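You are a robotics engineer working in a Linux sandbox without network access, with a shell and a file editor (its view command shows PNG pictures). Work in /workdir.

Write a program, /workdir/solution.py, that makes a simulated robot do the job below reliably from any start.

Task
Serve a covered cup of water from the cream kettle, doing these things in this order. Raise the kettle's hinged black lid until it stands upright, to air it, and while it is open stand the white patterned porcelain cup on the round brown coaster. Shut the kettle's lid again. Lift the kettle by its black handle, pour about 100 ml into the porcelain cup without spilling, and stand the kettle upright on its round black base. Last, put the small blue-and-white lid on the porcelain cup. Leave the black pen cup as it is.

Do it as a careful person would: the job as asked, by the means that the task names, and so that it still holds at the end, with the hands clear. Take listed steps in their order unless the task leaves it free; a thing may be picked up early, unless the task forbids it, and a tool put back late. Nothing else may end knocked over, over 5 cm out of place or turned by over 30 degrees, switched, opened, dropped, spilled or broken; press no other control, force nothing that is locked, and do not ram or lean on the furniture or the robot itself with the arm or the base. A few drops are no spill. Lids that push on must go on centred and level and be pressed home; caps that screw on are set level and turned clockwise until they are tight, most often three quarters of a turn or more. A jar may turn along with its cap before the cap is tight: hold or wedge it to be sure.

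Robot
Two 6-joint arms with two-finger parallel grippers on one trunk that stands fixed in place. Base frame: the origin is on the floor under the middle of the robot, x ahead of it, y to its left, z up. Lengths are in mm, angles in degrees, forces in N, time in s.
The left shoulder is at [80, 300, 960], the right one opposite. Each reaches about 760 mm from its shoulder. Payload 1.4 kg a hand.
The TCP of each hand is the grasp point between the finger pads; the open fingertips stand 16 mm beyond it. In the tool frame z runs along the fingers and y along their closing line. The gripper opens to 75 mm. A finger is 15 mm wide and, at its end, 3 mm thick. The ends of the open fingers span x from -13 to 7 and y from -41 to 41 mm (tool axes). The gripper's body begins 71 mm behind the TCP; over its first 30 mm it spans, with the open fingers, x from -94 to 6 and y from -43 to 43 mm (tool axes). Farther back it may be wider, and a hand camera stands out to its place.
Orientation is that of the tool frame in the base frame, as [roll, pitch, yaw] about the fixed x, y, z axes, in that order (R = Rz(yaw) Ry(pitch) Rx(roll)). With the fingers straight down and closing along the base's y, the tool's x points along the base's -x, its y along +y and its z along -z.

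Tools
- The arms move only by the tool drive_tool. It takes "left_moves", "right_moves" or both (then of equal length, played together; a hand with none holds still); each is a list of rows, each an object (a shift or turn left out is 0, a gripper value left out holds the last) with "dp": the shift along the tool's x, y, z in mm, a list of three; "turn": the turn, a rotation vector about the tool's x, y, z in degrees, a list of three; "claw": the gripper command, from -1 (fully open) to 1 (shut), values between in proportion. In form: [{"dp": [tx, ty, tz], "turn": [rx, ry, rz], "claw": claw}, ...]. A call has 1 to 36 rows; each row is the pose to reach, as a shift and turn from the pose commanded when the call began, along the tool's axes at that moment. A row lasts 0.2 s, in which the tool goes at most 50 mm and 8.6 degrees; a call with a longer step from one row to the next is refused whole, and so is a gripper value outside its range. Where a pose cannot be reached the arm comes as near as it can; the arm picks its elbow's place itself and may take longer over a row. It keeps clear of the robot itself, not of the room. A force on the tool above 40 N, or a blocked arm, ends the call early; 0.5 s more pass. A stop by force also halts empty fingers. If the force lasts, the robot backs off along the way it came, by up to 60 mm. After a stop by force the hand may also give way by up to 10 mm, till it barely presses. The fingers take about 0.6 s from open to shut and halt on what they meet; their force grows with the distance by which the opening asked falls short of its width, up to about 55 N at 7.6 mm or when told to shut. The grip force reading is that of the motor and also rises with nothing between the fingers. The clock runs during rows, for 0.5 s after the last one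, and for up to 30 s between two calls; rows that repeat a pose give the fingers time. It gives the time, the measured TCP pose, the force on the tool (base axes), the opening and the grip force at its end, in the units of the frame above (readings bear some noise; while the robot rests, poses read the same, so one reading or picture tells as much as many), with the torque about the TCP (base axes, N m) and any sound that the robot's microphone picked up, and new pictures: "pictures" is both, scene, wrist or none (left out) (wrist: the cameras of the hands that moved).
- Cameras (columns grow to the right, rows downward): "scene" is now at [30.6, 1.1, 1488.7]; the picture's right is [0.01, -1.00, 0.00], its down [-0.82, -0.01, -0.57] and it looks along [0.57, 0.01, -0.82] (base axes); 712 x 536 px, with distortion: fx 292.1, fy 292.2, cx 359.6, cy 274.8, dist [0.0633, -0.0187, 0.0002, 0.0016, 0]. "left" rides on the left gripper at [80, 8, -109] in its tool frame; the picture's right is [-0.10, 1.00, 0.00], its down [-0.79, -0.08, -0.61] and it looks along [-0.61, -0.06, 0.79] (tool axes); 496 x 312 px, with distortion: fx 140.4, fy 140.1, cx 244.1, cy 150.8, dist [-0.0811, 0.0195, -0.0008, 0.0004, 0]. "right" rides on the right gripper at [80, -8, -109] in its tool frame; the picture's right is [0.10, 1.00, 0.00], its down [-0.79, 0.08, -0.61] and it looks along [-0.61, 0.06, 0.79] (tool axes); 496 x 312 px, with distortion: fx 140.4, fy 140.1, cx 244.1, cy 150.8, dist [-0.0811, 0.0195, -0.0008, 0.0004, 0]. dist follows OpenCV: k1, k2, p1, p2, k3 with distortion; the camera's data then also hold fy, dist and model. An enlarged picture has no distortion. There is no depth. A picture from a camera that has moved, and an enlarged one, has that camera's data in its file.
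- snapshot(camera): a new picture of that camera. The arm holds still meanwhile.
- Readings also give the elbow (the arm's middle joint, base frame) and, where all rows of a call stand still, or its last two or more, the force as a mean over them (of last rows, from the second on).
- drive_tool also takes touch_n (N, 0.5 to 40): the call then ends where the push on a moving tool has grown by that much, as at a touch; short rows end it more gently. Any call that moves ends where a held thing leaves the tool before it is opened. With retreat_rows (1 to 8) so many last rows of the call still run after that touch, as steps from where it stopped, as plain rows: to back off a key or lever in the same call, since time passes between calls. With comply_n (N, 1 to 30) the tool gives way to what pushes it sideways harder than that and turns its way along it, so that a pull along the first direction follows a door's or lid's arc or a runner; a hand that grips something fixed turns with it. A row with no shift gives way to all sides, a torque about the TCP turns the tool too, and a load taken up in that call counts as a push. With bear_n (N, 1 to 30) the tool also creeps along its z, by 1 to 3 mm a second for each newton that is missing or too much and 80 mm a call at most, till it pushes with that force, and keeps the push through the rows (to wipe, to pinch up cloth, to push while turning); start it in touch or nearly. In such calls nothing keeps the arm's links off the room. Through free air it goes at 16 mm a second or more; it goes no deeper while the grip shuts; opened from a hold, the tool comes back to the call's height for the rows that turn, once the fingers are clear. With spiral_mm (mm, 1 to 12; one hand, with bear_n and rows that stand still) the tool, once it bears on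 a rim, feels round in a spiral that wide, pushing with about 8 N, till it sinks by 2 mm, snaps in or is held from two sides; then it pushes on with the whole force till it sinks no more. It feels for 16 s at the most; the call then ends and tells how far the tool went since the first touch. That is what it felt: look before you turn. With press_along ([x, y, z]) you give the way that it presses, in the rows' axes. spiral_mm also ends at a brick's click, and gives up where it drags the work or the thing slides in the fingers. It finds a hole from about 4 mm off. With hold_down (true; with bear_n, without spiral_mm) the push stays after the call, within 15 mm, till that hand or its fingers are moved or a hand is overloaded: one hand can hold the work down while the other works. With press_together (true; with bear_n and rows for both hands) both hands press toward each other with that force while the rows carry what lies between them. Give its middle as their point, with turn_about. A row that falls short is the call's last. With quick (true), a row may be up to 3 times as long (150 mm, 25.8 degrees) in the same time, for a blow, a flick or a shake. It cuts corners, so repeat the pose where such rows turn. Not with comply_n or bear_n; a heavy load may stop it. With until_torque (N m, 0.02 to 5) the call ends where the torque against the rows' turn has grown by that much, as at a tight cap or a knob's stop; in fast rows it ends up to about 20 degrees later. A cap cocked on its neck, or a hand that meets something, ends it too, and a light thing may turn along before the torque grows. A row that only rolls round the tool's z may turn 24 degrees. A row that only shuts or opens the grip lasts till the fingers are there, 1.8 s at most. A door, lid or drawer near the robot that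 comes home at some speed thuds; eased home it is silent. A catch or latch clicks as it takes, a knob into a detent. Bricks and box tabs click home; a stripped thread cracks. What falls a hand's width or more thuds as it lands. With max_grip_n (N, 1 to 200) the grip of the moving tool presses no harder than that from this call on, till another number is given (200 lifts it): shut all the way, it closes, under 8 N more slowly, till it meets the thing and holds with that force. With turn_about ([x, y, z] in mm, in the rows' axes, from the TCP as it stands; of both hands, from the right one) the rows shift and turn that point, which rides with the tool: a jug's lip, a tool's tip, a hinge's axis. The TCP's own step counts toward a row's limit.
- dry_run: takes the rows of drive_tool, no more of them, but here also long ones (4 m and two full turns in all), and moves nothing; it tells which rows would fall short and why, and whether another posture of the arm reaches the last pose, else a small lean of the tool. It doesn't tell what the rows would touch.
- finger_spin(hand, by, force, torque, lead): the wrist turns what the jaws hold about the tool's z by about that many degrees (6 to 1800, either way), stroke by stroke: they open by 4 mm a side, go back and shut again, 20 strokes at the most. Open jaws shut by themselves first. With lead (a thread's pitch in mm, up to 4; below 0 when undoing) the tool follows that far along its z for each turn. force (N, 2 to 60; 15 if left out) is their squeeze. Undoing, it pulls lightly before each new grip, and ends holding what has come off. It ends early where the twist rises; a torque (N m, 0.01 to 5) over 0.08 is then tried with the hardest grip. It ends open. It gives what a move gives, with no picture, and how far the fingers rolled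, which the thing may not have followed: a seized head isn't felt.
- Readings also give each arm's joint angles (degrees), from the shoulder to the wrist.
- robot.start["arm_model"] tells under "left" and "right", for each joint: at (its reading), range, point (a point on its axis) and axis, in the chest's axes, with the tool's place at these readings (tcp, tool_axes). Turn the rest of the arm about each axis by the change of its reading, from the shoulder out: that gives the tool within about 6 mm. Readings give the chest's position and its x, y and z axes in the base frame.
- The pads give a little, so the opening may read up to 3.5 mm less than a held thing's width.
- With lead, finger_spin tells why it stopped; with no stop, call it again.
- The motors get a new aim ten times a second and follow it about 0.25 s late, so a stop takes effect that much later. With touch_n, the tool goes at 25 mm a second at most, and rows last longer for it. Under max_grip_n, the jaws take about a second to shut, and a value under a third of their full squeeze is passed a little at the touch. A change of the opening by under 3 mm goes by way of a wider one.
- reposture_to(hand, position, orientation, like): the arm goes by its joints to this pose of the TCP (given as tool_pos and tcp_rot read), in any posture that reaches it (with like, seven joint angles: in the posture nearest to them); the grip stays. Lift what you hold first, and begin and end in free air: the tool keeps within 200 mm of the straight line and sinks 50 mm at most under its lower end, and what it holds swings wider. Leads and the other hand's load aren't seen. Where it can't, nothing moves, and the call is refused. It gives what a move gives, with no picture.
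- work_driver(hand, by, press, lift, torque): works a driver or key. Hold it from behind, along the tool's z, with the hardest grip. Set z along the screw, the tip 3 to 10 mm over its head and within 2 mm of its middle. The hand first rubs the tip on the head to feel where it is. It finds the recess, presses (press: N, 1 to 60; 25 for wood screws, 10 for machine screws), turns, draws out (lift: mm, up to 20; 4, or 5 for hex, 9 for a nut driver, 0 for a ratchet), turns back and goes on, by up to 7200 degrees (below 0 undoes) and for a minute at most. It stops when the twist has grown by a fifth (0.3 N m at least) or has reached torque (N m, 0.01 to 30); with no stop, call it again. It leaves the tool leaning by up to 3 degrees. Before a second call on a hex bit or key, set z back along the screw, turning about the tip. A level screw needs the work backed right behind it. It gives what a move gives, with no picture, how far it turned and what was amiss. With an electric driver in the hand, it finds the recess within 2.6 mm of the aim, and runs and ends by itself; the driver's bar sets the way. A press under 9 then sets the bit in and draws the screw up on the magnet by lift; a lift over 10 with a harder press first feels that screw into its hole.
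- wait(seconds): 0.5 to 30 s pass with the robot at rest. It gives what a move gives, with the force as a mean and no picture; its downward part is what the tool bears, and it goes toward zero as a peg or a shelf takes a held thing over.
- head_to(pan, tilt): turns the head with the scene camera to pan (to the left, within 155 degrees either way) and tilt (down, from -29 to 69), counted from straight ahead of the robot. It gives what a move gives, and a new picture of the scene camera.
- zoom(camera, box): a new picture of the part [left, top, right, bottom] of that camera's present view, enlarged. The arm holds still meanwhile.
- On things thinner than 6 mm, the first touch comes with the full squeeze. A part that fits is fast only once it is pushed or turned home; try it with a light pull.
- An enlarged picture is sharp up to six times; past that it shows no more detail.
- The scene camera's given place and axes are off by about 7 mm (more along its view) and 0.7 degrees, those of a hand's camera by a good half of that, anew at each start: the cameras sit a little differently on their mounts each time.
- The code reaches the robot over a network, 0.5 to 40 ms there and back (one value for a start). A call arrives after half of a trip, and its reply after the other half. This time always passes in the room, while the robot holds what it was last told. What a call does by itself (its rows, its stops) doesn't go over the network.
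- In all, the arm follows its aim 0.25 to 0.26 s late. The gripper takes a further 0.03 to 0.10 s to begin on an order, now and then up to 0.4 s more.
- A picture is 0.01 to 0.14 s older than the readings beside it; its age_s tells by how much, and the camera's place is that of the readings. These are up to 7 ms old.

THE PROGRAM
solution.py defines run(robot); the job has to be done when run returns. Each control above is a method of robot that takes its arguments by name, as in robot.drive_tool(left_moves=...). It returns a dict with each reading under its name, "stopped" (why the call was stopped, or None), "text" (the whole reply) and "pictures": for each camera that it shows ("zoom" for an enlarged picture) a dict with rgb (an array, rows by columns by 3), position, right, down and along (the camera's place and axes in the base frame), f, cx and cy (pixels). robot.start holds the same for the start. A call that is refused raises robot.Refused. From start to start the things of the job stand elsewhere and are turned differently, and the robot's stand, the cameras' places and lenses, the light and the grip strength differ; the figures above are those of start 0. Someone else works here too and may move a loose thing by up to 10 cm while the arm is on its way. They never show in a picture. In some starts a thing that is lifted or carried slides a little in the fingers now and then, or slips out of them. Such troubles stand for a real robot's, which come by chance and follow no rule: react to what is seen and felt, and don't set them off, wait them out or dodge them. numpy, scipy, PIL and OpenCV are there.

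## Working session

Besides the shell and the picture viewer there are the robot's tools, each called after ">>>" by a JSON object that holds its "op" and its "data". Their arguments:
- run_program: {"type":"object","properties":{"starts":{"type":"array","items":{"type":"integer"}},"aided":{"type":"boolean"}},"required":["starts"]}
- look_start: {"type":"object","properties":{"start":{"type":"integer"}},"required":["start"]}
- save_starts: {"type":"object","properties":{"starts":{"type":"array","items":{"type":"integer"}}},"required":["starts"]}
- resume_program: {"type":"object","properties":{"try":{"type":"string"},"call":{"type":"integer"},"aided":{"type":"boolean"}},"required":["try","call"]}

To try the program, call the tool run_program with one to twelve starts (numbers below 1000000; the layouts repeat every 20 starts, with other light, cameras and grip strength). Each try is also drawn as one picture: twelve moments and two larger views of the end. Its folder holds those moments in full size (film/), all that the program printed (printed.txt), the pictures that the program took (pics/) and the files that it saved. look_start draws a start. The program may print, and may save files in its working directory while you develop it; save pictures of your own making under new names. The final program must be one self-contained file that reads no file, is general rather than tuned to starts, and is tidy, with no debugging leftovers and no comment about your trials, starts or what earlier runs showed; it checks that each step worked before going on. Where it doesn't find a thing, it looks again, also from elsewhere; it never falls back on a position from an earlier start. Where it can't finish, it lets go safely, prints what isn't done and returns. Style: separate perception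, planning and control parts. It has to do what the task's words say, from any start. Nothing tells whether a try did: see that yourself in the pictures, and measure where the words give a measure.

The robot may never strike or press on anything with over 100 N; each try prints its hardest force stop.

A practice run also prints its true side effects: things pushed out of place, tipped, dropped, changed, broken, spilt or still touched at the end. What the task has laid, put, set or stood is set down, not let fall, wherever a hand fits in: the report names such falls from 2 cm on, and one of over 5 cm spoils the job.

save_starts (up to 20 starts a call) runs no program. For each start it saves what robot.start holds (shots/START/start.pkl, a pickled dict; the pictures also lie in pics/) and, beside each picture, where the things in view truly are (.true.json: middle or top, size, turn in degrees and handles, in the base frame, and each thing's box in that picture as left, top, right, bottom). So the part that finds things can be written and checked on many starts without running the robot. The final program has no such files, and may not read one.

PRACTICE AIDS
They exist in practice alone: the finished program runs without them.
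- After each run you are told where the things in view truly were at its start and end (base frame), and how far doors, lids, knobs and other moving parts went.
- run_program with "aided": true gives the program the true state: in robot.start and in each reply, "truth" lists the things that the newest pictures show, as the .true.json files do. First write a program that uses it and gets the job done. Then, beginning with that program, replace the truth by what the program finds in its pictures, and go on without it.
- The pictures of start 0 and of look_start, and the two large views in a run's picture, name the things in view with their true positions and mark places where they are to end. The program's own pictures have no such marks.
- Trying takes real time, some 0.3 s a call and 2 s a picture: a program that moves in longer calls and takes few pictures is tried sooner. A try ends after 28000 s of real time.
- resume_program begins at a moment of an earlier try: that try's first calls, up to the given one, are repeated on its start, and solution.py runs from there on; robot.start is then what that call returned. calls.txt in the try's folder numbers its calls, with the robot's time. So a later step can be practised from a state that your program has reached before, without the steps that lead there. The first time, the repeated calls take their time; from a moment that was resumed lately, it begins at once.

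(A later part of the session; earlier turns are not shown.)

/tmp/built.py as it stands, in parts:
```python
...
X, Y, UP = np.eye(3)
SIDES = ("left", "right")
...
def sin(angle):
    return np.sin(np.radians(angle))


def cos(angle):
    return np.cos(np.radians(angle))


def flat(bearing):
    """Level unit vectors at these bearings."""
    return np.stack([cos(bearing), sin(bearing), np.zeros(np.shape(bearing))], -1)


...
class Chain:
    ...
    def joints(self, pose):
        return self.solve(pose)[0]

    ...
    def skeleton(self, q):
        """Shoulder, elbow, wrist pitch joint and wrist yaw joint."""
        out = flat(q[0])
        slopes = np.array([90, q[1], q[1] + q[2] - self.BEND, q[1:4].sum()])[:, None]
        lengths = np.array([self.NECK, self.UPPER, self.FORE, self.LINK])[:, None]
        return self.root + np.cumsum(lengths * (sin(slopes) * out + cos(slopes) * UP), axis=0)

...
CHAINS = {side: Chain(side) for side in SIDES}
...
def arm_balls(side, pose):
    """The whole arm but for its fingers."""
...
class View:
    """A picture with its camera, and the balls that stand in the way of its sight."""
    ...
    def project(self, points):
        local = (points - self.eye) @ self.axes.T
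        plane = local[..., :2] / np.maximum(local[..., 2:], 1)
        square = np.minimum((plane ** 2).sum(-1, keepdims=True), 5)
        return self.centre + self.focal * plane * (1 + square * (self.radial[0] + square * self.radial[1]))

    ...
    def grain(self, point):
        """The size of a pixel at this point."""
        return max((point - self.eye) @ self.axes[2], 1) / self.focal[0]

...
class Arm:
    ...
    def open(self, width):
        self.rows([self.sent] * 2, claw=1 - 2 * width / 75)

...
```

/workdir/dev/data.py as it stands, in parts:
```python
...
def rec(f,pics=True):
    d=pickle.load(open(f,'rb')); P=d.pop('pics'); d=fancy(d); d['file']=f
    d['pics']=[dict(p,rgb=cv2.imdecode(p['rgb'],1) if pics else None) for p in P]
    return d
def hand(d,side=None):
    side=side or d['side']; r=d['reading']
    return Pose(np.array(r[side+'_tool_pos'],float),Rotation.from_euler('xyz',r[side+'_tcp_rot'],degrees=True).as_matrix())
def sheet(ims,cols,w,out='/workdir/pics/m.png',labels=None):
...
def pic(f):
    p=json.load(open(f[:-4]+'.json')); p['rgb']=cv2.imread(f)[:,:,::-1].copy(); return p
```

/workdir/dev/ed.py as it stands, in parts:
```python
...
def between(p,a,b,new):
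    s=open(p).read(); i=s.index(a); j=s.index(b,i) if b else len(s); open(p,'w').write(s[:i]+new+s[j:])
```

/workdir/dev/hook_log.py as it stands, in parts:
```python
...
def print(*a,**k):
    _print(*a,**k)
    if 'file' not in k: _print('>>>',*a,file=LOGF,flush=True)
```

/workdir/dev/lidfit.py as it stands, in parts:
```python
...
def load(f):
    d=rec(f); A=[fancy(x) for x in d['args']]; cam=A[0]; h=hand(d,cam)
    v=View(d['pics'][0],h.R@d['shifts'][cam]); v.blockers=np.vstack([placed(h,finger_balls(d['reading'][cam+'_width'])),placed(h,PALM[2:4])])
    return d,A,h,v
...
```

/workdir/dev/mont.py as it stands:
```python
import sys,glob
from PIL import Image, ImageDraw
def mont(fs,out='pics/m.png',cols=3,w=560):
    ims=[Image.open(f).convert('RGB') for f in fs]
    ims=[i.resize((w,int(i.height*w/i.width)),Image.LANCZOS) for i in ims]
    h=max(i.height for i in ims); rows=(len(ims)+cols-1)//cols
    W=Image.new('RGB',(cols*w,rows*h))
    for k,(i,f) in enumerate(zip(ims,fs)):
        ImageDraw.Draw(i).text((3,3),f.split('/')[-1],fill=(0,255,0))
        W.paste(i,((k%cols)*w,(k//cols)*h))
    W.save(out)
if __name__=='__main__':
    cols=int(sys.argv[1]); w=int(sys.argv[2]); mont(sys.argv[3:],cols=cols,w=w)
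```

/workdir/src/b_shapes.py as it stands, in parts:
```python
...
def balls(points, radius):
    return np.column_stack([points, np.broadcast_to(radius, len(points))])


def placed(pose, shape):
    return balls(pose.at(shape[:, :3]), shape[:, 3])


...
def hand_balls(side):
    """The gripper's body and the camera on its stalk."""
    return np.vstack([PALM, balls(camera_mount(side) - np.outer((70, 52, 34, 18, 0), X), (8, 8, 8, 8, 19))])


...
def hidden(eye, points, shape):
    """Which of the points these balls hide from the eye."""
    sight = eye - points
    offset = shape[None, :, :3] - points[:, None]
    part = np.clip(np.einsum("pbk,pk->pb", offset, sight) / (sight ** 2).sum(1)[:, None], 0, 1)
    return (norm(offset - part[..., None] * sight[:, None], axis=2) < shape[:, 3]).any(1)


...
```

```bash
cd /workdir && cat dev/ed.py dev/hook_log.py dev/data.py dev/g.py dev/lidfit.py dev/plantest.py; cat build.sh; ls; ls runs 2>/dev/null | tail -20
```

```text
def sub(p,a,b,cnt=1):
    s=open(p).read(); assert s.count(a)>=1,(p,a); open(p,'w').write(s.replace(a,b) if cnt==0 else s.replace(a,b,cnt))
def between(p,a,b,new):
    s=open(p).read(); i=s.index(a); j=s.index(b,i) if b else len(s); open(p,'w').write(s[:i]+new+s[j:])


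# ---------------------------------------------------------------- dev: records what the eyes saw
import pickle,time as _time
np.set_printoptions(precision=1, suppress=True, linewidth=200)
LOGF=open('log.txt','w')
def say(*a): print(*a,file=LOGF,flush=True)
TNAME={'cup':'porcelain cup','base':'kettle base'}
KPTS={('kettle','centre'):(-31,0,98),('kettle','handles'):(-125,0,113),('kettle lid','pivot'):(-62,0,199),('kettle switch','pivot'):(-36,63,22)}
def true_things(truth):
    T={t['name']:t for t in truth}; out={}; a=[];b=[]; pts=dict(KPTS)
    if 'kettle lid' in T:
        out['angle']=T['kettle lid']['now']
        pts[('kettle lid','handles')]=lid_pose(Pose(np.zeros(3)),out['angle']).at(KNOB)
    for (n,k),v in pts.items():
        if n in T and k in T[n]: a.append(v); b.append(np.ravel(T[n][k]))
    if len(a)>=3:
        a=np.array(a,float); b=np.array(b,float)
        R=Rotation.align_vectors(b-b.mean(0),a-a.mean(0))[0].as_matrix()
        out['kettle']=Pose(b.mean(0)-R@a.mean(0),R)
    for n,h in (('cup',42.5),('cup lid',16),('coaster',4),('pen cup',56)):
        t=T.get(TNAME.get(n,n))
        if t: out[n]=Pose(np.array(t['centre'])-h*UP); out[n+' tilt']=t.get('tilt',0)
    if 'kettle base' in T:
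        t=T['kettle base']; out['base']=Pose(np.append(t.get('top',t.get('centre'))[:2],780.))
    return out
def plain(v):
    if isinstance(v,Pose): return ('Pose',v.p,v.R)
    if isinstance(v,Scene): return ('Scene',plain(v.things),v.lid_angle,v.eye)
    if isinstance(v,dict): return {k:plain(x) for k,x in v.items()}
    if isinstance(v,list): return [plain(x) for x in v]
    return v
TRUTH={}; PICS=[]; FITS=[]; COUNT=[0,0]
_call=Link.call
def call(s,name,**kw):
    try: r=_call(s,name,**kw)
    except Trouble as e: say('    #refused',name,e); raise
    COUNT[1]+=1
    if 'truth' in r: TRUTH.update(true_things(r['truth']))
    if name=='zoom': PICS.append(r['pictures']['zoom'])
    elif name not in('head_to','snapshot','wait'):
        side=kw.get('hand') or ('left' if 'left_moves' in kw else 'right')
        ex=[l for l in r['text'].split('\n') if not l.startswith(('t:','left_','right_','chest','head','left joints','right joints','stops so')) and l.strip()]
        say('    #%d'%COUNT[1],r['t'],name[:4],side[0],np.array(r[side+'_tool_pos']),'F',np.array(r[side+'_contact_force']),'w',r[side+'_width'],r[side+'_finger_force'],r['stopped'] or '',ex or '')
    return r
Link.call=call
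_refine=refine
def refine(*a,**k):
    f=_refine(*a,**k); FITS.append(f); return f
def wrap(method):
    inner=getattr(Eyes,method)
    def outer(s,*a,**k):
        n0=len(PICS); del FITS[:]; res=err=None; t=_time.process_time()
        try: res=inner(s,*a,**k)
        except Trouble as e: err=e
        t=_time.process_time()-t; COUNT[0]+=1
        pics=[{q:(cv2.imencode('.png',v)[1] if q=='rgb' else v) for q,v in p.items()} for p in PICS[n0:]]; del PICS[:]
        rd={q:v for q,v in s.link.reading.items() if q not in('pictures','truth','text')}
        pickle.dump(dict(kind=method,pics=pics,truth=plain(TRUTH),reading=rd,args=plain(list(a)),kw=plain(k),res=plain(res),shifts=dict(s.shifts)),open('d%03d_%s.pkl'%(COUNT[0],method),'wb'))
        f=(FITS[-1] if method=='confirm' and a[0]=='kettle' else max(FITS,key=lambda f:f.score)) if FITS else Fit(0.,Pose(np.zeros(3)),0.)
        out=['d%03d'%COUNT[0],rd['t'],method]+[x for x in a if isinstance(x,str)]+['%.2f/%.2f'%(f.score,f.share)]
        name=a[0] if method in('confirm','follow') else a[1] if method in('close_up','grip') else None
        if method=='confirm':
            out+=['at',f.pose.p]+(['NO'] if res is None else ['lid %.0f'%res.lid_angle] if name=='kettle' else [])
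        if method in('confirm','follow') and name in TRUTH: out+=['err',f.pose.p-TRUTH[name].p]+([turn_of(f.pose.R@TRUTH[name].R.T)] if name=='kettle' else [])
        if method=='follow': out+=['moved',f.pose.p-a[1][0].p,turn_of(a[1][0].R.T@f.pose.R),'tilt %.1f'%angle_between(f.pose.R[:,2],UP),'IGNORED' if res is None else '']
        if method=='close_up':
            H=s.link.hand(a[0]); out+=['moved',f.pose.at(a[2].inverse().at(H.p))-H.p,turn_of(f.pose.R@a[2].R.T)]
        if method=='grip' and res is None: out+=['IGNORED']
        if method=='grip' and res: out+=['tcp',res.p,'turn',turn_of(res.R@a[2].R.T),'w',s.link.width(a[0])]
        if method=='calibrate': out+=[s.shifts[a[0]]]
        if method=='water':
            if 'kettle' in TRUTH: out+=['tilt %.1f'%angle_between(TRUTH['kettle'].R[:,2],UP)]
            out+=[res]
        say(*out,'%.1fs'%t,err or '')
        if err: raise err
        return res
    setattr(Eyes,method,outer)
for _m in ('calibrate','confirm','close_up','grip','follow','water'): wrap(_m)
_print=print
def print(*a,**k):
    _print(*a,**k)
    if 'file' not in k: _print('>>>',*a,file=LOGF,flush=True)
import sys,glob,pickle
sys.path.insert(0,'/workdir')
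import numpy as np,cv2
_src=''.join(open(f).read() for f in sorted(glob.glob('/workdir/src/*.py')))
open('/tmp/built.py','w').write(_src)
exec(compile(_src,'/tmp/built.py','exec'))
np.set_printoptions(precision=1,suppress=True,linewidth=200)
def fancy(v):
    if isinstance(v,tuple) and v and isinstance(v[0],str):
        return Pose(v[1],v[2]) if v[0]=='Pose' else Scene(fancy(v[1]),v[2],v[3])
    if isinstance(v,dict): return {k:fancy(x) for k,x in v.items()}
    return v
def rec(f,pics=True):
    d=pickle.load(open(f,'rb')); P=d.pop('pics'); d=fancy(d); d['file']=f
    d['pics']=[dict(p,rgb=cv2.imdecode(p['rgb'],1) if pics else None) for p in P]
    return d
def hand(d,side=None):
    side=side or d['side']; r=d['reading']
    return Pose(np.array(r[side+'_tool_pos'],float),Rotation.from_euler('xyz',r[side+'_tcp_rot'],degrees=True).as_matrix())
def sheet(ims,cols,w,out='/workdir/pics/m.png',labels=None):
    ims=[cv2.resize(i,(w,int(i.shape[0]*w/i.shape[1])),interpolation=cv2.INTER_AREA) for i in ims]
    rows=[ims[i:i+cols] for i in range(0,len(ims),cols)]; hs=[min(int(w*1.2),max(i.shape[0] for i in r)) for r in rows]
    W=np.zeros((sum(hs),cols*w,3),np.uint8); y=0; k=0
    for r,h in zip(rows,hs):
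        for c,i in enumerate(r):
            if i.shape[0]>h: i=cv2.resize(i,(int(i.shape[1]*h/i.shape[0]),h),interpolation=cv2.INTER_AREA)
            W[y:y+i.shape[0],c*w:c*w+i.shape[1]]=i
            if labels: cv2.putText(W,labels[k],(c*w+3,y+13),0,.45,(0,255,0),1)
            k+=1
        y+=h
    cv2.imwrite(out,W[:,:,::-1])
def overlay(view,outline,scale=2,reach=None,crop=True):
    im=cv2.resize(view.rgb.astype(np.uint8),None,fx=scale,fy=scale,interpolation=cv2.INTER_CUBIC)
    if not len(outline.points): return im
    uv=(view.project(outline.points)+.5)*scale-.5
    for (u,v),t in zip(uv,outline.tones): cv2.circle(im,(int(u*16),int(v*16)),20,[(255,0,0),(0,255,0),(0,0,255)][t],-1,cv2.LINE_AA,4)
    if crop:
        lo=np.maximum(uv.min(0)-50,0).astype(int); hi=(uv.max(0)+50).astype(int); im=im[lo[1]:hi[1],lo[0]:hi[0]]
    return im
import json
def pic(f):
    p=json.load(open(f[:-4]+'.json')); p['rgb']=cv2.imread(f)[:,:,::-1].copy(); return p
# usage: g.py RUNGLOB cols w ids... : pictures with the fitted outline
exec(open('/workdir/dev/data.py').read())
ims=[];lab=[]
for a in sys.argv[3:]:
    if 's' in a: run=a; continue
    f=glob.glob('/workdir/runs/%s/d%03d_*.pkl'%(run,int(a)))[0]; d=rec(f); A=[fancy(x) for x in d['args']]; k=d['kind']; res=d['res']
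    cam=A[0] if k in('grip','close_up','water','calibrate') else 'scene'
    if k=='confirm' and len(A)>3: cam=A[3]
    sh=d['shifts'][cam] if cam=='scene' else hand(d,cam).R@d['shifts'][cam]
    v=View(d['pics'][0],sh); ang=0
    if cam!='scene': h=hand(d,cam); v.blockers=np.vstack([placed(h,finger_balls(d['reading'][cam+'_width'])),placed(h,PALM[2:4])])
    if k=='grip': name=A[1]; pose=h@(res or A[2]).inverse()
    elif k=='close_up': name=A[1]; pose=res or A[2]; ang=A[4] if len(A)>4 else 0
    elif k=='follow': name=A[0]; pose=res or fancy(A[1][0])
    elif k=='confirm': name=A[0]; pose=res.things[name] if res else A[1]; ang=res.lid_angle if res else A[2].lid_angle
    else: name=None
    ims.append(overlay(v,in_sight(v,shape_of(name,ang),pose),1,crop=False) if name else d['pics'][0]['rgb']); lab.append(f.split('/')[-1][:-4])
sheet(ims,int(sys.argv[1]),int(sys.argv[2]),labels=lab)
__name__='x'
exec(open('/workdir/dev/locktest.py').read().split('fs=sorted')[0])
def load(f):
    d=rec(f); A=[fancy(x) for x in d['args']]; cam=A[0]; h=hand(d,cam)
    v=View(d['pics'][0],h.R@d['shifts'][cam]); v.blockers=np.vstack([placed(h,finger_balls(d['reading'][cam+'_width'])),placed(h,PALM[2:4])])
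    return d,A,h,v
C=[]
for f in sorted(glob.glob('/workdir/runs/029_start0/d*_close_up.pkl')+glob.glob('/workdir/runs/028*/d*_close_up.pkl')+glob.glob('/workdir/runs/031*/d*_close_up.pkl')):
    d=rec(f,False)
    if d['args'][1]=='cup lid' and sum(c[0]['file'][:26]==f[:26] for c in C)<3: C.append(load(f))
def shape(P):
    r,z0,z1,kr,kz,d1=P
    def f(eye):
        dome=lathe(eye,[(0,z0),(r-.2,z0),(r,z1),(25,d1),(6,d1+4),(0,d1+4)],PALE,3)
        knob=lathe(eye,[(kr-3,kz-10),(kr,kz),(0,kz)],PALE,1.5)
        return joined(dome.only(~hidden(eye,dome.points,np.array([(0,0,kz-4,kr+1)]))),knob)
    return f
def score(P):
    return [refine(v,shape(P),d['res'],d['res'],spread_of('cup lid',12,5),(4,3,2,1.5,1.5)) for d,A,h,v in C]
P=np.array([39.5,1.5,5.4,8.5,32,16.8]); best=np.mean([f.score for f in score(P)]); print(len(C),best)
for step in (1,.5):
  for it in range(2):
    for k in (1,2,3,4,5):
        for s in (1,-1):
            while True:
                Q=P.copy(); Q[k]+=s*step; sc=np.mean([f.score for f in score(Q)])
                if sc<=best+1e-3: break
                P,best=Q,sc
print(P,best); ims=[]
for (d,A,h,v),f in zip(C,score(P)):
    print(d['file'][14:32],'%.2f'%f.score,(f.pose.at([0,0,30])-d['res'].at([0,0,30])),turn_of(f.pose.R@d['res'].R.T)); ims.append(overlay(v,in_sight(v,shape(P),f.pose),1))
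sheet(ims[2::3],5,300)
import sys,time,pickle
sys.path.insert(0,'/workdir')
exec(open('/workdir/solution.py').read())
import os; os.chdir('/workdir')
from truth import things
for s in map(int,sys.argv[1:]):
    T=true_things(things(s).values()); T.setdefault('base',Pose(np.array([650,-190,780.]))); th={n:T[n] for n in ('kettle','cup','cup lid','coaster','base','pen cup') if n in T}; th['kettle']=th['kettle'].upright()
    sc=Scene(th,0,np.array([35,0,1495.])); t=time.time(); out=[]
    def d(g,thing):
        h=g.at(thing); return '%s h%.0f p%.0f'%(g.side[0],bearing_of(h.R[:,2]),np.degrees(np.arcsin(-h.R[2,2])))+' R%.0f'%CHAINS[g.side].room(h)
    try:
        g=plan_knob(sc); out.append('knob '+d(g,sc.things['kettle']))
        sc=sc._replace(lid_angle=82); g,goal=plan_cup(sc); out.append('cup '+d(g,sc.things['cup'])+'>'+d(g,goal))
        w=carry_way(Room(sc,g.side,'coaster','cup'),'cup',sc.things['cup'].shifted(20*UP),goal.shifted(22*UP),g.at,(20,35,60,110,135)); out.append('z%.0f'%(w[2].p[2]-780))
        sc=sc.having('cup',goal); plan_knob(sc); sc=sc._replace(lid_angle=0)
        g=plan_handle(sc,True); out.append('handle '+d(g,sc.things['kettle']))
        b,h=plan_pour(sc,g.side,g.at); P=pouring(goal,b,84); v=view_into_cup(sc.eye,goal,pourer_balls(g.side,g.at(P),P)); out.append('b%d v%.1f'%(b,v))
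        w=carry_way(Room(sc,g.side,None,'kettle'),'kettle',sc.things['kettle'].shifted(45*UP),pouring(goal,b,0),g.at,(50,75,125)); out.append('z%.0f'%(w[2].p[2]-780))
        if h: out.append('watch %s'%(h.p-goal.p))
        st=best(stand_options(sc,g.side,g.at,sc.seat('kettle')),'stand'); out.append('stand b%.0f'%bearing_of(st.R[:,0]))
        w=carry_way(Room(sc,g.side,'base','kettle'),'kettle',pouring(goal,b,0),st.shifted(22*UP),g.at,(50,75,125)); out.append('z%.0f'%(w[2].p[2]-780))
        sc=sc.having('kettle',st); g,goal=plan_cup_lid(sc); out.append('lid '+d(g,sc.things['cup lid'])+'>'+d(g,goal))
        w=carry_way(Room(sc,g.side,'cup','cup lid'),'cup lid',sc.things['cup lid'].shifted(20*UP),goal.shifted(22*UP),g.at,(20,35,60,110,135)); out.append('z%.0f'%(w[2].p[2]-780))
    except Trouble as e: out.append('TROUBLE %s'%e)
    print(s,' | '.join(out),'%.0fs'%(time.time()-t),flush=True)
#!/bin/bash
cd /workdir; cat src/*.py > solution.py
for h in "$@"; do cat dev/hook_$h.py >> solution.py; done
build.sh
dev
pics
runs
shots
solution.py
src
start0
truth.py
027_start1
028_start1
029_start0
029_start12
029_start3
029_start7
030_start1
030_start12
030_start15
030_start3
030_start5
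030_start6
031_start12
031_start14
031_start15
031_start4
031_start6
031_start8
032_start4
033_start4
```

```bash
cd /workdir; cat dev/hook_lag.py
```

```text
def run(robot):
    np.set_printoptions(precision=1, suppress=True, linewidth=200)
    L=Link(robot); A=Arm(L,'right'); J0=Arm.jump
    def jump(s,c):
        try: J0(s,c)
        finally:
            r=L.reading; print('z %.0f'%s.pose.p[2],'lag %.0f %.1f'%s.pose.gap(c),(s.chain.joints(c)-s.chain.joints(s.pose))[1:],s.chain.joints(s.pose)[1:4],r['right_contact_force'][2],r['stopped'] and 'STOP' or '')
    grip=Pose(TOP_BAR,tool_axes(-78,0,90)); g0=A.goal
    A.bear(11.5,grip.inverse().at((-16,0,70)))
    Arm.jump=jump
    q=A.chain.joints(A.sent)
    def go(d):
        nonlocal q
        q=q+d; A.jump(A.chain.pose(q))
    try:
        for k in range(4): go([0,0,-2,1.5,0,0])
        go([0,0,2,1,0,0])
        for k in range(14): go([0,-0.7,0.4,0.2,0,0])
    except Trouble as e: pass
```

```bash
cd /workdir && exec 2>&1; head -c 1500 runs/031_start14/calls.txt; echo; grep -n repos runs/031_start14/calls.txt | sed -n 30,33p | cut -c1-300; ls runs/031_start8 | tr '\n' ' ' | cut -c1-1500; grep -v '^    #' runs/031_start8/log.txt | tail -32 | cut -c1-170
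```

```text
1 1.8 s drive_tool
2 1.8 s zoom
3 4.2 s drive_tool
4 5.9 s drive_tool
5 5.9 s zoom
6 8.3 s drive_tool
7 9.4 s head_to
8 9.5 s zoom
9 11.6 s zoom
10 11.9 s zoom
11 13.0 s zoom
12 13.1 s zoom
13 14.2 s zoom
14 14.3 s zoom
15 15.2 s zoom
16 15.3 s zoom
17 16.4 s zoom
18 16.5 s zoom
19 17.3 s zoom
20 18.6 s drive_tool
21 23.7 s drive_tool
22 23.7 s zoom
23 24.0 s zoom
24 25.5 s drive_tool
25 26.4 s drive_tool
26 27.3 s drive_tool
27 28.2 s drive_tool
28 29.3 s drive_tool
29 30.2 s drive_tool
30 31.1 s drive_tool
31 31.2 s zoom
32 32.6 s drive_tool
33 33.5 s drive_tool
34 34.4 s drive_tool
35 35.4 s drive_tool
36 36.3 s drive_tool
37 37.2 s drive_tool
38 38.4 s drive_tool
39 38.4 s zoom
40 39.6 s drive_tool
41 40.5 s drive_tool
42 41.4 s drive_tool
43 42.4 s drive_tool
44 43.4 s drive_tool
45 44.3 s drive_tool
46 45.3 s drive_tool
47 48.0 s drive_tool
48 53.1 s drive_tool
49 54.1 s drive_tool
50 55.0 s drive_tool
51 55.7 s reposture_to
52 56.9 s drive_tool
53 58.8 s drive_tool
54 66.0 s drive_tool
55 66.0 s zoom
56 66.3 s zoom
57 66.4 s zoom
58 66.5 s zoom
59 66.6 s zoom
60 66.7 s zoom
61 68.1 s drive_tool
62 72.6 s drive_tool
63 72.6 s zoom
64 72.8 s zoom
65 74.2 s drive_tool
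66 74.2 s zoom
67 75.4 s drive_tool
68 76.3 s drive_tool
69 77.2 s drive_tool
70 78.2 s drive_tool
71 79.1 s drive_tool
72 80.0 s drive_tool
73 80.9 s drive_tool
74 81.0 s zoom
75 82.1 s drive_tool
76 83.1 s drive_tool
77 85.9 s drive_tool
78 86.7 s reposture_to
79 89.0 s drive_tool
80 89.7 s reposture_to
81
217:217 222.4 s reposture_to
218:218 223.1 s reposture_to
219:219 223.9 s reposture_to
221:221 224.8 s reposture_to
calls.txt d001_calibrate.pkl d002_calibrate.pkl d003_confirm.pkl d004_confirm.pkl d005_confirm.pkl d006_confirm.pkl d007_confirm.pkl d008_confirm.pkl d009_confirm.pkl d010_close_up.pkl d011_close_up.pkl d012_close_up.pkl d013_confirm.pkl d014_confirm.pkl d015_confirm.pkl d016_confirm.pkl d017_confirm.pkl d018_confirm.pkl d019_confirm.pkl d020_close_up.pkl d021_close_up.pkl d022_close_up.pkl d023_grip.pkl d024_follow.pkl d025_confirm.pkl d026_grip.pkl d027_follow.pkl d028_confirm.pkl d029_grip.pkl d030_follow.pkl d031_close_up.pkl d032_grip.pkl d033_follow.pkl d034_close_up.pkl d035_confirm.pkl d036_confirm.pkl d037_confirm.pkl d038_confirm.pkl d039_confirm.pkl d040_confirm.pkl d041_confirm.pkl d042_close_up.pkl d043_close_up.pkl d044_close_up.pkl d045_confirm.pkl d046_confirm.pkl d047_confirm.pkl d048_confirm.pkl d049_confirm.pkl d050_confirm.pkl d051_confirm.pkl d052_close_up.pkl d053_close_up.pkl d054_close_up.pkl d055_follow.pkl d056_follow.pkl d057_follow.pkl d058_follow.pkl d059_follow.pkl d060_follow.pkl d061_follow.pkl d062_follow.pkl d063_follow.pkl d064_confirm.pkl d065_close_up.pkl d066_water.pkl d067_follow.pkl d068_follow.pkl d069_follow.pkl d070_follow.pkl d071_follow.pkl d072_water.pkl d073_water.pkl d074_water.pkl d075_water.pkl d076_water.pkl d077_water.pkl d078_water.pkl d079_water.pkl d080_water.pkl d081_water.pkl d082_water.pkl d083_water.pkl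 d084_water.pkl d085_water.pkl d086_water.pkl d087_follow.pkl d088_water.pkl d089_follow.pkl d090_follow.pkl d091_fol
d116 336.0 confirm cup lid scene 0.91/1.00 at [483.5  22.4 780.9] err [-2.5  6.4  0.9] 0.1s 
d117 336.0 confirm coaster scene 0.87/1.00 at [499.6 158.7 781.8] err [-2.4  5.7  1.8] 0.1s 
d118 336.0 confirm base scene 0.81/1.00 at [821.7 212.6 780.2] err [-4.3  5.6  0.2] 0.1s 
d119 336.0 confirm pen cup scene 0.62/1.00 at [ 512.7 -128.3  780.1] err [-2.3  6.7  0.1] 0.1s 
d120 343.0 confirm cup left 0.36/0.23 at [461.  304.5 769.7] NO err [-4.  62.5 -4.8] 0.0s 
d121 350.6 confirm cup right 0.24/1.00 at [557.3 401.5 782.3] NO err [ 92.3 159.5   7.8] 0.1s 
d122 350.6 confirm cup right 0.16/1.00 at [965.8 -25.2 781.6] NO err [ 500.8 -267.2    7.1] 0.1s 
>>> While trying to stand the cup on the coaster: the cup is not to be seen.
d123 355.0 confirm cup lid scene 0.91/1.00 at [483.5  22.4 780.8] err [-2.5  6.4  0.8] 0.1s 
d124 355.0 confirm coaster scene 0.87/1.00 at [499.6 158.7 781.9] err [-2.4  5.7  1.9] 0.1s 
d125 355.0 confirm base scene 0.82/1.00 at [821.7 212.5 780.2] err [-4.3  5.5  0.2] 0.1s 
d126 355.0 confirm pen cup scene 0.63/1.00 at [ 512.7 -128.3  780.1] err [-2.3  6.7  0.1] 0.1s 
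d127 369.1 confirm cup right 0.24/1.00 at [557.4 401.3 798.5] NO err [ 92.4 159.3  24. ] 0.1s 
>>> While trying to stand the cup on the coaster: the cup is not to be seen.
d128 373.3 confirm cup lid scene 0.91/1.00 at [483.5  22.4 780.8] err [-2.5  6.4  0.8] 0.1s 
d129 373.3 confirm coaster scene 0.87/1.00 at [499.6 158.6 781.9] err [-2.4  5.6  1.9] 0.1s 
d130 373.3 confirm base scene 0.82/1.00 at [821.8 212.6 780.1] err [-4.2  5.6  0.1] 0.1s 
d131 373.3 confirm pen cup scene 0.62/1.00 at [ 512.7 -128.3  780.1] err [-2.3  6.7  0.1] 0.1s 
d132 387.5 confirm cup right 0.24/1.00 at [557.3 401.2 782.6] NO err [ 92.3 159.2   8.1] 0.1s 
d133 387.5 confirm cup right 0.17/1.00 at [962.3 -26.2 769.9] NO err [ 497.3 -268.2   -4.6] 0.1s 
>>> While trying to stand the cup on the coaster: the cup is not to be seen.
d134 391.8 confirm cup lid scene 0.91/1.00 at [483.5  22.4 780.8] err [-2.5  6.4  0.8] 0.1s 
d135 391.8 confirm coaster scene 0.87/1.00 at [499.6 158.7 781.9] err [-2.4  5.7  1.9] 0.1s 
d136 391.8 confirm base scene 0.82/1.00 at [821.7 212.6 780.2] err [-4.3  5.6  0.2] 0.1s 
d137 391.8 confirm pen cup scene 0.62/1.00 at [ 512.6 -128.3  780.1] err [-2.4  6.7  0.1] 0.1s 
d138 406.1 confirm cup right 0.24/1.00 at [557.9 402.1 782.7] NO err [ 92.9 160.1   8.2] 0.1s 
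>>> While trying to stand the cup on the coaster: the cup is not to be seen.
d139 410.4 confirm cup lid scene 0.92/1.00 at [483.4  22.4 781. ] err [-2.6  6.4  1. ] 0.1s 
d140 410.4 confirm coaster scene 0.88/1.00 at [499.6 158.6 781.9] err [-2.4  5.6  1.9] 0.1s 
d141 410.4 confirm base scene 0.82/1.00 at [821.7 212.6 780.2] err [-4.3  5.6  0.2] 0.1s 
d142 410.4 confirm pen cup scene 0.62/1.00 at [ 512.6 -128.3  780.2] err [-2.4  6.7  0.2] 0.1s 
>>> Stopped, because 6 tries to stand the cup on the coaster failed. Not done: stand the cup on the coaster; pour the water; stand the kettle on its base; put the lid on 
```

```bash
cd /workdir && exec 2>&1
grep -v '^    #' runs/031_start8/log.txt | sed -n '86,110p' | cut -c1-190
cat > dev/armview.py <<'E'
exec(open('/workdir/dev/data.py').read())
ims=[]
for a in sys.argv[1:]:
    if 's' in a: run=a; continue
    d=rec(glob.glob('/workdir/runs/%s/d%03d_*.pkl'%(run,int(a)))[0])
    p=max(d['pics'],key=lambda p:1/p['f']); v=View(p,d['shifts']['scene']); im=p['rgb'].copy()
    for s in SIDES:
        for b in arm_balls(s,hand(d,s)):
            if (b[:3]-v.eye)@v.axes[2]>50:
                u=v.project(b[:3]); cv2.circle(im,(int(u[0]),int(u[1])),int(b[3]/v.grain(b[:3])),(255,0,0),1)
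    ims.append(im)
sheet(ims,2,700)
E
```

```text
d086 220.5 water right 0.86/0.95 tilt 83.3 49.0 0.1s 
d087 223.7 follow kettle 0.71/0.73 err [ 3.1  7.2 -3.6] [ 0.5  0.2 -0.1] moved [ 0.4 16.1 -6.6] [ 0.9 -3.2  4.9] tilt 65.6  0.1s 
d088 225.5 water right 0.88/1.00 tilt 60.0 60.25892857142857 0.1s 
d089 228.7 follow kettle 0.78/0.65 err [ 1.2  6.6 -1.2] [ 0.6  0.4 -0. ] moved [-7.2 -3.3  1.5] [ 1.   1.6 -0.2] tilt 48.9  0.1s 
d090 232.1 follow kettle 0.79/0.64 err [ 0.3  7.1 -1.3] [ 0.6  0.6 -0. ] moved [-3.8 -3.9 -1.9] [ 0.5  1.1 -0.8] tilt 30.8  0.1s 
d091 235.3 follow kettle 0.68/0.61 err [ 0.7  6.7 -0.1] [0.4 0.2 0.2] moved [-0.1  0.4 -0. ] [ 0.3  0.1 -0.9] tilt 13.4  0.1s 
d092 252.2 follow kettle 0.58/0.58 err [ 1.2  6.9 -0.9] [0.5 0.2 0.2] moved [ 0.  -2.4 -1.6] [-0.   0.3 -1. ] tilt 3.0  0.1s 
d093 255.7 follow kettle 0.54/0.49 err [-0.7  7.1 -1. ] [0.7 0.6 0.7] moved [ 4.9 -1.   2.3] [-0.5 -1.3  0.7] tilt 2.9  1.7s 
d094 260.7 follow kettle 0.76/0.52 err [-1.1  6.3 -1. ] [ 0.4  0.6 -0.1] moved [ 7.8 -4.1  1.4] [-1.7 -0.5 -1.1] tilt 2.5  0.1s 
d095 264.1 follow kettle 0.64/0.56 err [-1.2  6.6 -1.6] [0.4 0.7 0.7] moved [ 6.6 -0.1  0.2] [-1.3 -0.5  0.6] tilt 0.9  0.1s 
d096 267.8 follow kettle 0.67/0.64 err [-1.   6.1 -1.6] [0.3 0.6 0.1] moved [7.3 1.9 0.2] [-1.5  0.2  0.4] tilt 1.4  0.1s 
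d097 271.1 follow kettle 0.57/0.60 err [-1.9  7.  -1.3] [0.4 0.6 0.3] moved [ 1.6  3.2 -0.8] [ 0.1 -0.   0.3] tilt 0.3  0.1s 
d098 271.1 follow kettle 0.58/0.60 err [-1.   6.2 -1.6] [0.2 0.3 0.3] moved [ 0.9 -0.8 -0.3] [-0.2  0.3 -0. ] tilt 0.3  0.1s 
d099 271.1 confirm cup scene 0.38/0.88 at [503.  172.9 791. ] NO err [-3.   4.9  3.5] 0.1s 
d100 271.1 confirm cup scene 0.00/0.00 at [650.8  83.8 779.2] NO err [144.8 -84.2  -8.3] 0.1s 
>>> While trying to pour the water: the cup is not to be seen.
d101 271.1 follow kettle 0.59/0.60 err [-1.2  6.4 -1.6] [0.3 0.4 0.3] moved [-0.1  0.  -0.3] [ 0.  -0.  -0.1] tilt 0.2  0.1s 
d102 277.5 follow kettle 0.61/0.55 err [-1.3  6.5 -1.5] [0.4 0.7 0.4] moved [-3.6 -1.7  0.8] [ 0.5 -0.5 -0.1] tilt 0.6  0.1s 
d103 280.9 follow kettle 0.60/0.48 err [-1.5  7.5 -0.7] [0.7 0.6 0.7] moved [-3.4  0.2  1.9] [ 0.5 -0.   0.3] tilt 0.7  0.1s 
d104 284.3 follow kettle 0.63/0.46 err [-0.8  7.1 -0.7] [0.5 0.5 0.4] moved [-2.2  0.   0.2] [ 0.5  0.4 -0.3] tilt 1.4  0.1s 
d105 287.6 follow kettle 0.66/0.44 err [ 0.3  6.6 -1.8] [0.1 0.4 0. ] moved [-2.5  0.2 -2. ] [ 0.8  0.7 -0.2] tilt 1.4  0.1s 
d106 291.0 follow kettle 0.59/0.51 err [ 1.5  8.3 -2.2] [0.4 0.4 0. ] moved [0.9 1.8 1.3] [ 0.1 -0.2 -0.6] tilt 4.1  0.1s 
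d107 291.0 follow kettle 0.60/0.51 err [ 1.8  8.6 -2.6] [ 0.4  0.4 -0. ] moved [ 0.3  0.2 -0.4] [ 0.  -0.  -0.1] tilt 4.1  0.1s 
d108 295.9 follow kettle 0.64/0.43 err [ 3.7  8.6 -2.8] [ 0.3 -0.1 -0.6] moved [-15.9  -0.1   0.1] [ 4.4 -0.4  2. ] tilt 5.8  0.1s 
d109 316.5 confirm kettle scene 0.06/1.00 at [628.1 361.2 781.7] NO err [ 89.7 -10.9 -77.5] [24.9 93.4 -7.6] 0.3s 
```

```bash
cd /workdir && exec 2>&1; cat > dev/ed_tmp.py <<'E'
exec(open('dev/ed.py').read())
between('src/b_shapes.py','def arm_balls(','def hidden(','''def arm_balls(side, pose):
    """The whole arm but for its fingers. The forearm starts from the far end of a block at the elbow."""
    chain = CHAINS[side]
    q = chain.joints(pose)
    shoulder, elbow, pitch, yaw = chain.skeleton(q)
    block = pitch - 245 * (sin(q[1] + q[2]) * flat(q[0]) + cos(q[1] + q[2]) * UP)
    parts = np.linspace(0.15, 0.85, 6)[:, None]
    return np.vstack([placed(pose, hand_balls(side)),
                      balls([shoulder, elbow, block, pitch, (pitch + yaw) / 2], [55, 58, 50, 42, 40]),
                      balls(shoulder + parts * (elbow - shoulder), 40),
                      balls(block + parts * (pitch - block), np.linspace(44, 36, 6))])


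''')
E
python3 dev/ed_tmp.py; ls runs/031_start8/pics | wc -l; ls runs/031_start8/pics | sed -n '225,250p' | tr '\n' ' '
```

```text
352
333_zoom.json 333_zoom.png 340_zoom.json 340_zoom.png 345_zoom.json 345_zoom.png 350_zoom.json 350_zoom.png 355_zoom.json 355_zoom.png 360_zoom.json 360_zoom.png 361_zoom.json 361_zoom.png 369_zoom.json 369_zoom.png 388_zoom.json 388_zoom.png 389_zoom.json 389_zoom.png 390_zoom.json 390_zoom.png 391_zoom.json 391_zoom.png 392_zoom.json 392_zoom.png 
```

```bash
cd /workdir && exec 2>&1; cat > dev/armview.py <<'E'
exec(open('/workdir/dev/data.py').read())
ims=[]
for a in sys.argv[1:]:
    if 's' in a: run=a; continue
    n,k=a.split(':')
    d=rec(glob.glob('/workdir/runs/%s/d%03d_*.pkl'%(run,int(n)))[0])
    p=pic('/workdir/runs/%s/pics/%03d_zoom.png'%(run,int(k))) if k else d['pics'][0]; v=View(p,d['shifts']['scene']); im=p['rgb'].copy()
    for s in SIDES:
        for b in arm_balls(s,hand(d,s)):
            if (b[:3]-v.eye)@v.axes[2]>50:
                u=v.project(b[:3]); cv2.circle(im,(int(u[0]),int(u[1])),int(b[3]/v.grain(b[:3])),(255,0,0),1)
    ims.append(im)
sheet(ims,2,600)
E
grep -n '271.1 s' runs/031_start8/calls.txt | tr '\n' ' '; python3 dev/armview.py 031_start8 99:391 99:
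```

```text
296:296 271.1 s reposture_to 297:297 271.1 s zoom 
```

View /workdir/pics/m.png

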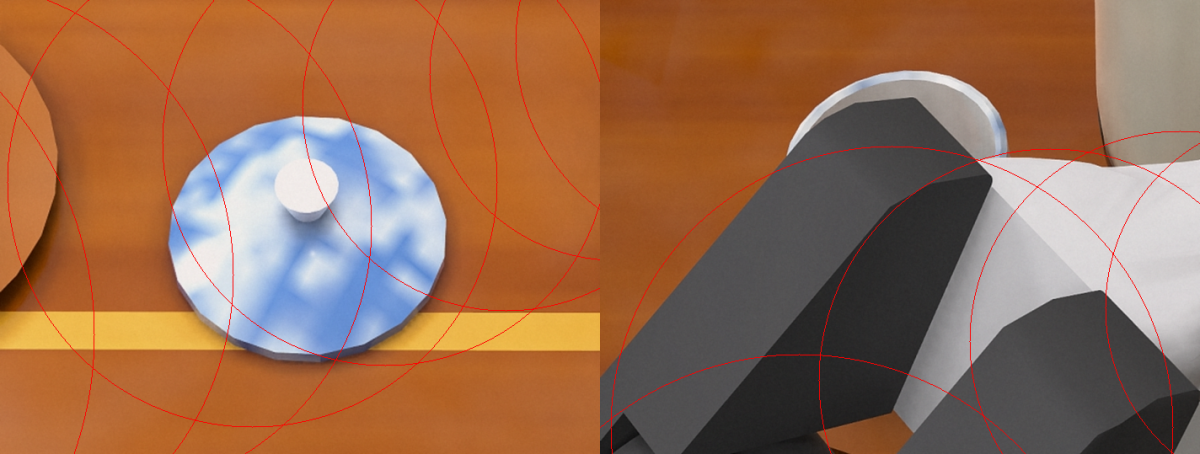

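```bash
cd /workdir && exec 2>&1; python3 - <<'E'
import glob,json
for f in sorted(glob.glob('runs/031_start8/pics/*.json')):
    d=json.load(open(f))
    if d['f']<420 and d['position'][2]>1400: print(f[-13:],round(d['f']),end='; ')
E
grep -n '271.1 s' runs/031_start8/calls.txt; sed -n '296,304p' runs/031_start8/calls.txt
```

```text
00_scene.json 343; 08_scene.json 343; 296:296 271.1 s reposture_to
297:297 271.1 s zoom
296 271.1 s reposture_to
297 271.1 s zoom
298 271.3 s zoom
299 271.5 s zoom
300 271.7 s zoom
301 272.9 s zoom
302 273.0 s zoom
303 273.9 s reposture_to
304 275.0 s reposture_to
```

```bash
cd /workdir && exec 2>&1; python3 - <<'E'
import glob,json
for f in sorted(glob.glob('runs/031_start8/pics/*.json')):
    d=json.load(open(f))
    if d['f']<900 and d['position'][2]>1400: print(f[-13:-10],round(d['f']),end='; ')
E
```

```text
00_ 343; 08_ 343; 009 484; 011 484; 013 484; 015 484; 018 484; 020 484; 112 484; 194 877; 199 837; 204 900; 217 842; 222 813; 228 841; 233 862; 234 855; 272 842; 280 834; 285 814; 290 864; 302 827; 307 854; 331 484; 389 484; 390 484; 404 484; 405 484; 420 484; 421 484; 434 484; 435 484; 449 484; 450 484; 463 484; 464 484; 
```

```bash
cd /workdir && exec 2>&1; python3 dev/armview.py 031_start8 99:331 100:331 | tail -1;  python3 dev/armview.py 031_start8 99:331 94:
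```

```text
(no output)
```

View /workdir/pics/m.png

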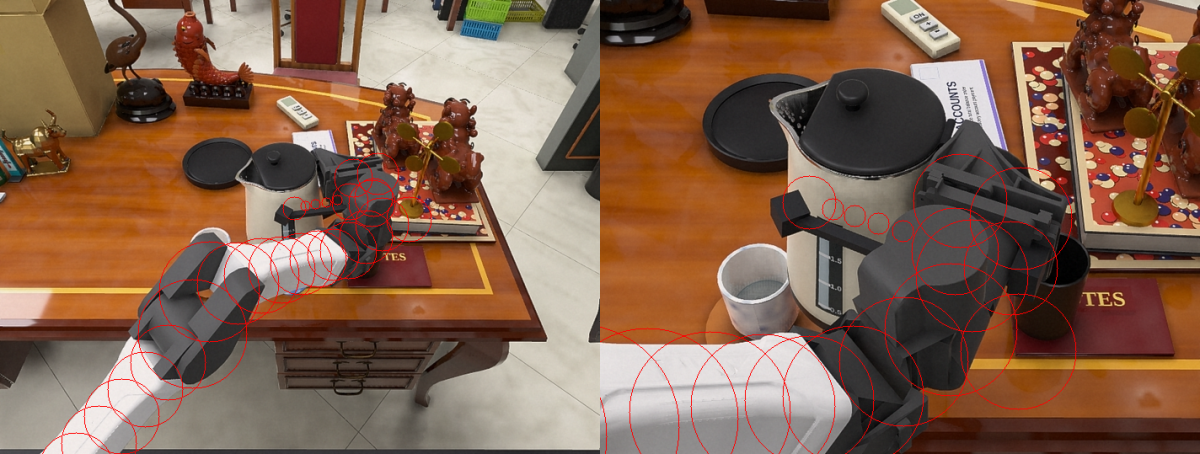

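```bash
cd /workdir && exec 2>&1; sed -i 's/\[55, 58, 50, 42, 40\]/[55, 60, 64, 42, 40]/' src/b_shapes.py; ls shots/14/ shots/14/pics; python3 dev/mont.py 2 712 shots/14/pics/*scene.png shots/15/pics/*scene.png shots/12/pics/*scene.png shots/7/pics/*scene.png; python3 - <<'E'
import json
for t in json.load(open('/workdir/shots/14/pics/000_scene.true.json')): print(str(t)[:160])
E
```

```text
shots/14/:
pics
start.pkl

shots/14/pics:
000_left.json
000_left.png
000_left.true.json
000_right.json
000_right.png
000_right.true.json
000_scene.json
000_scene.png
000_scene.true.json
time_s
things
```

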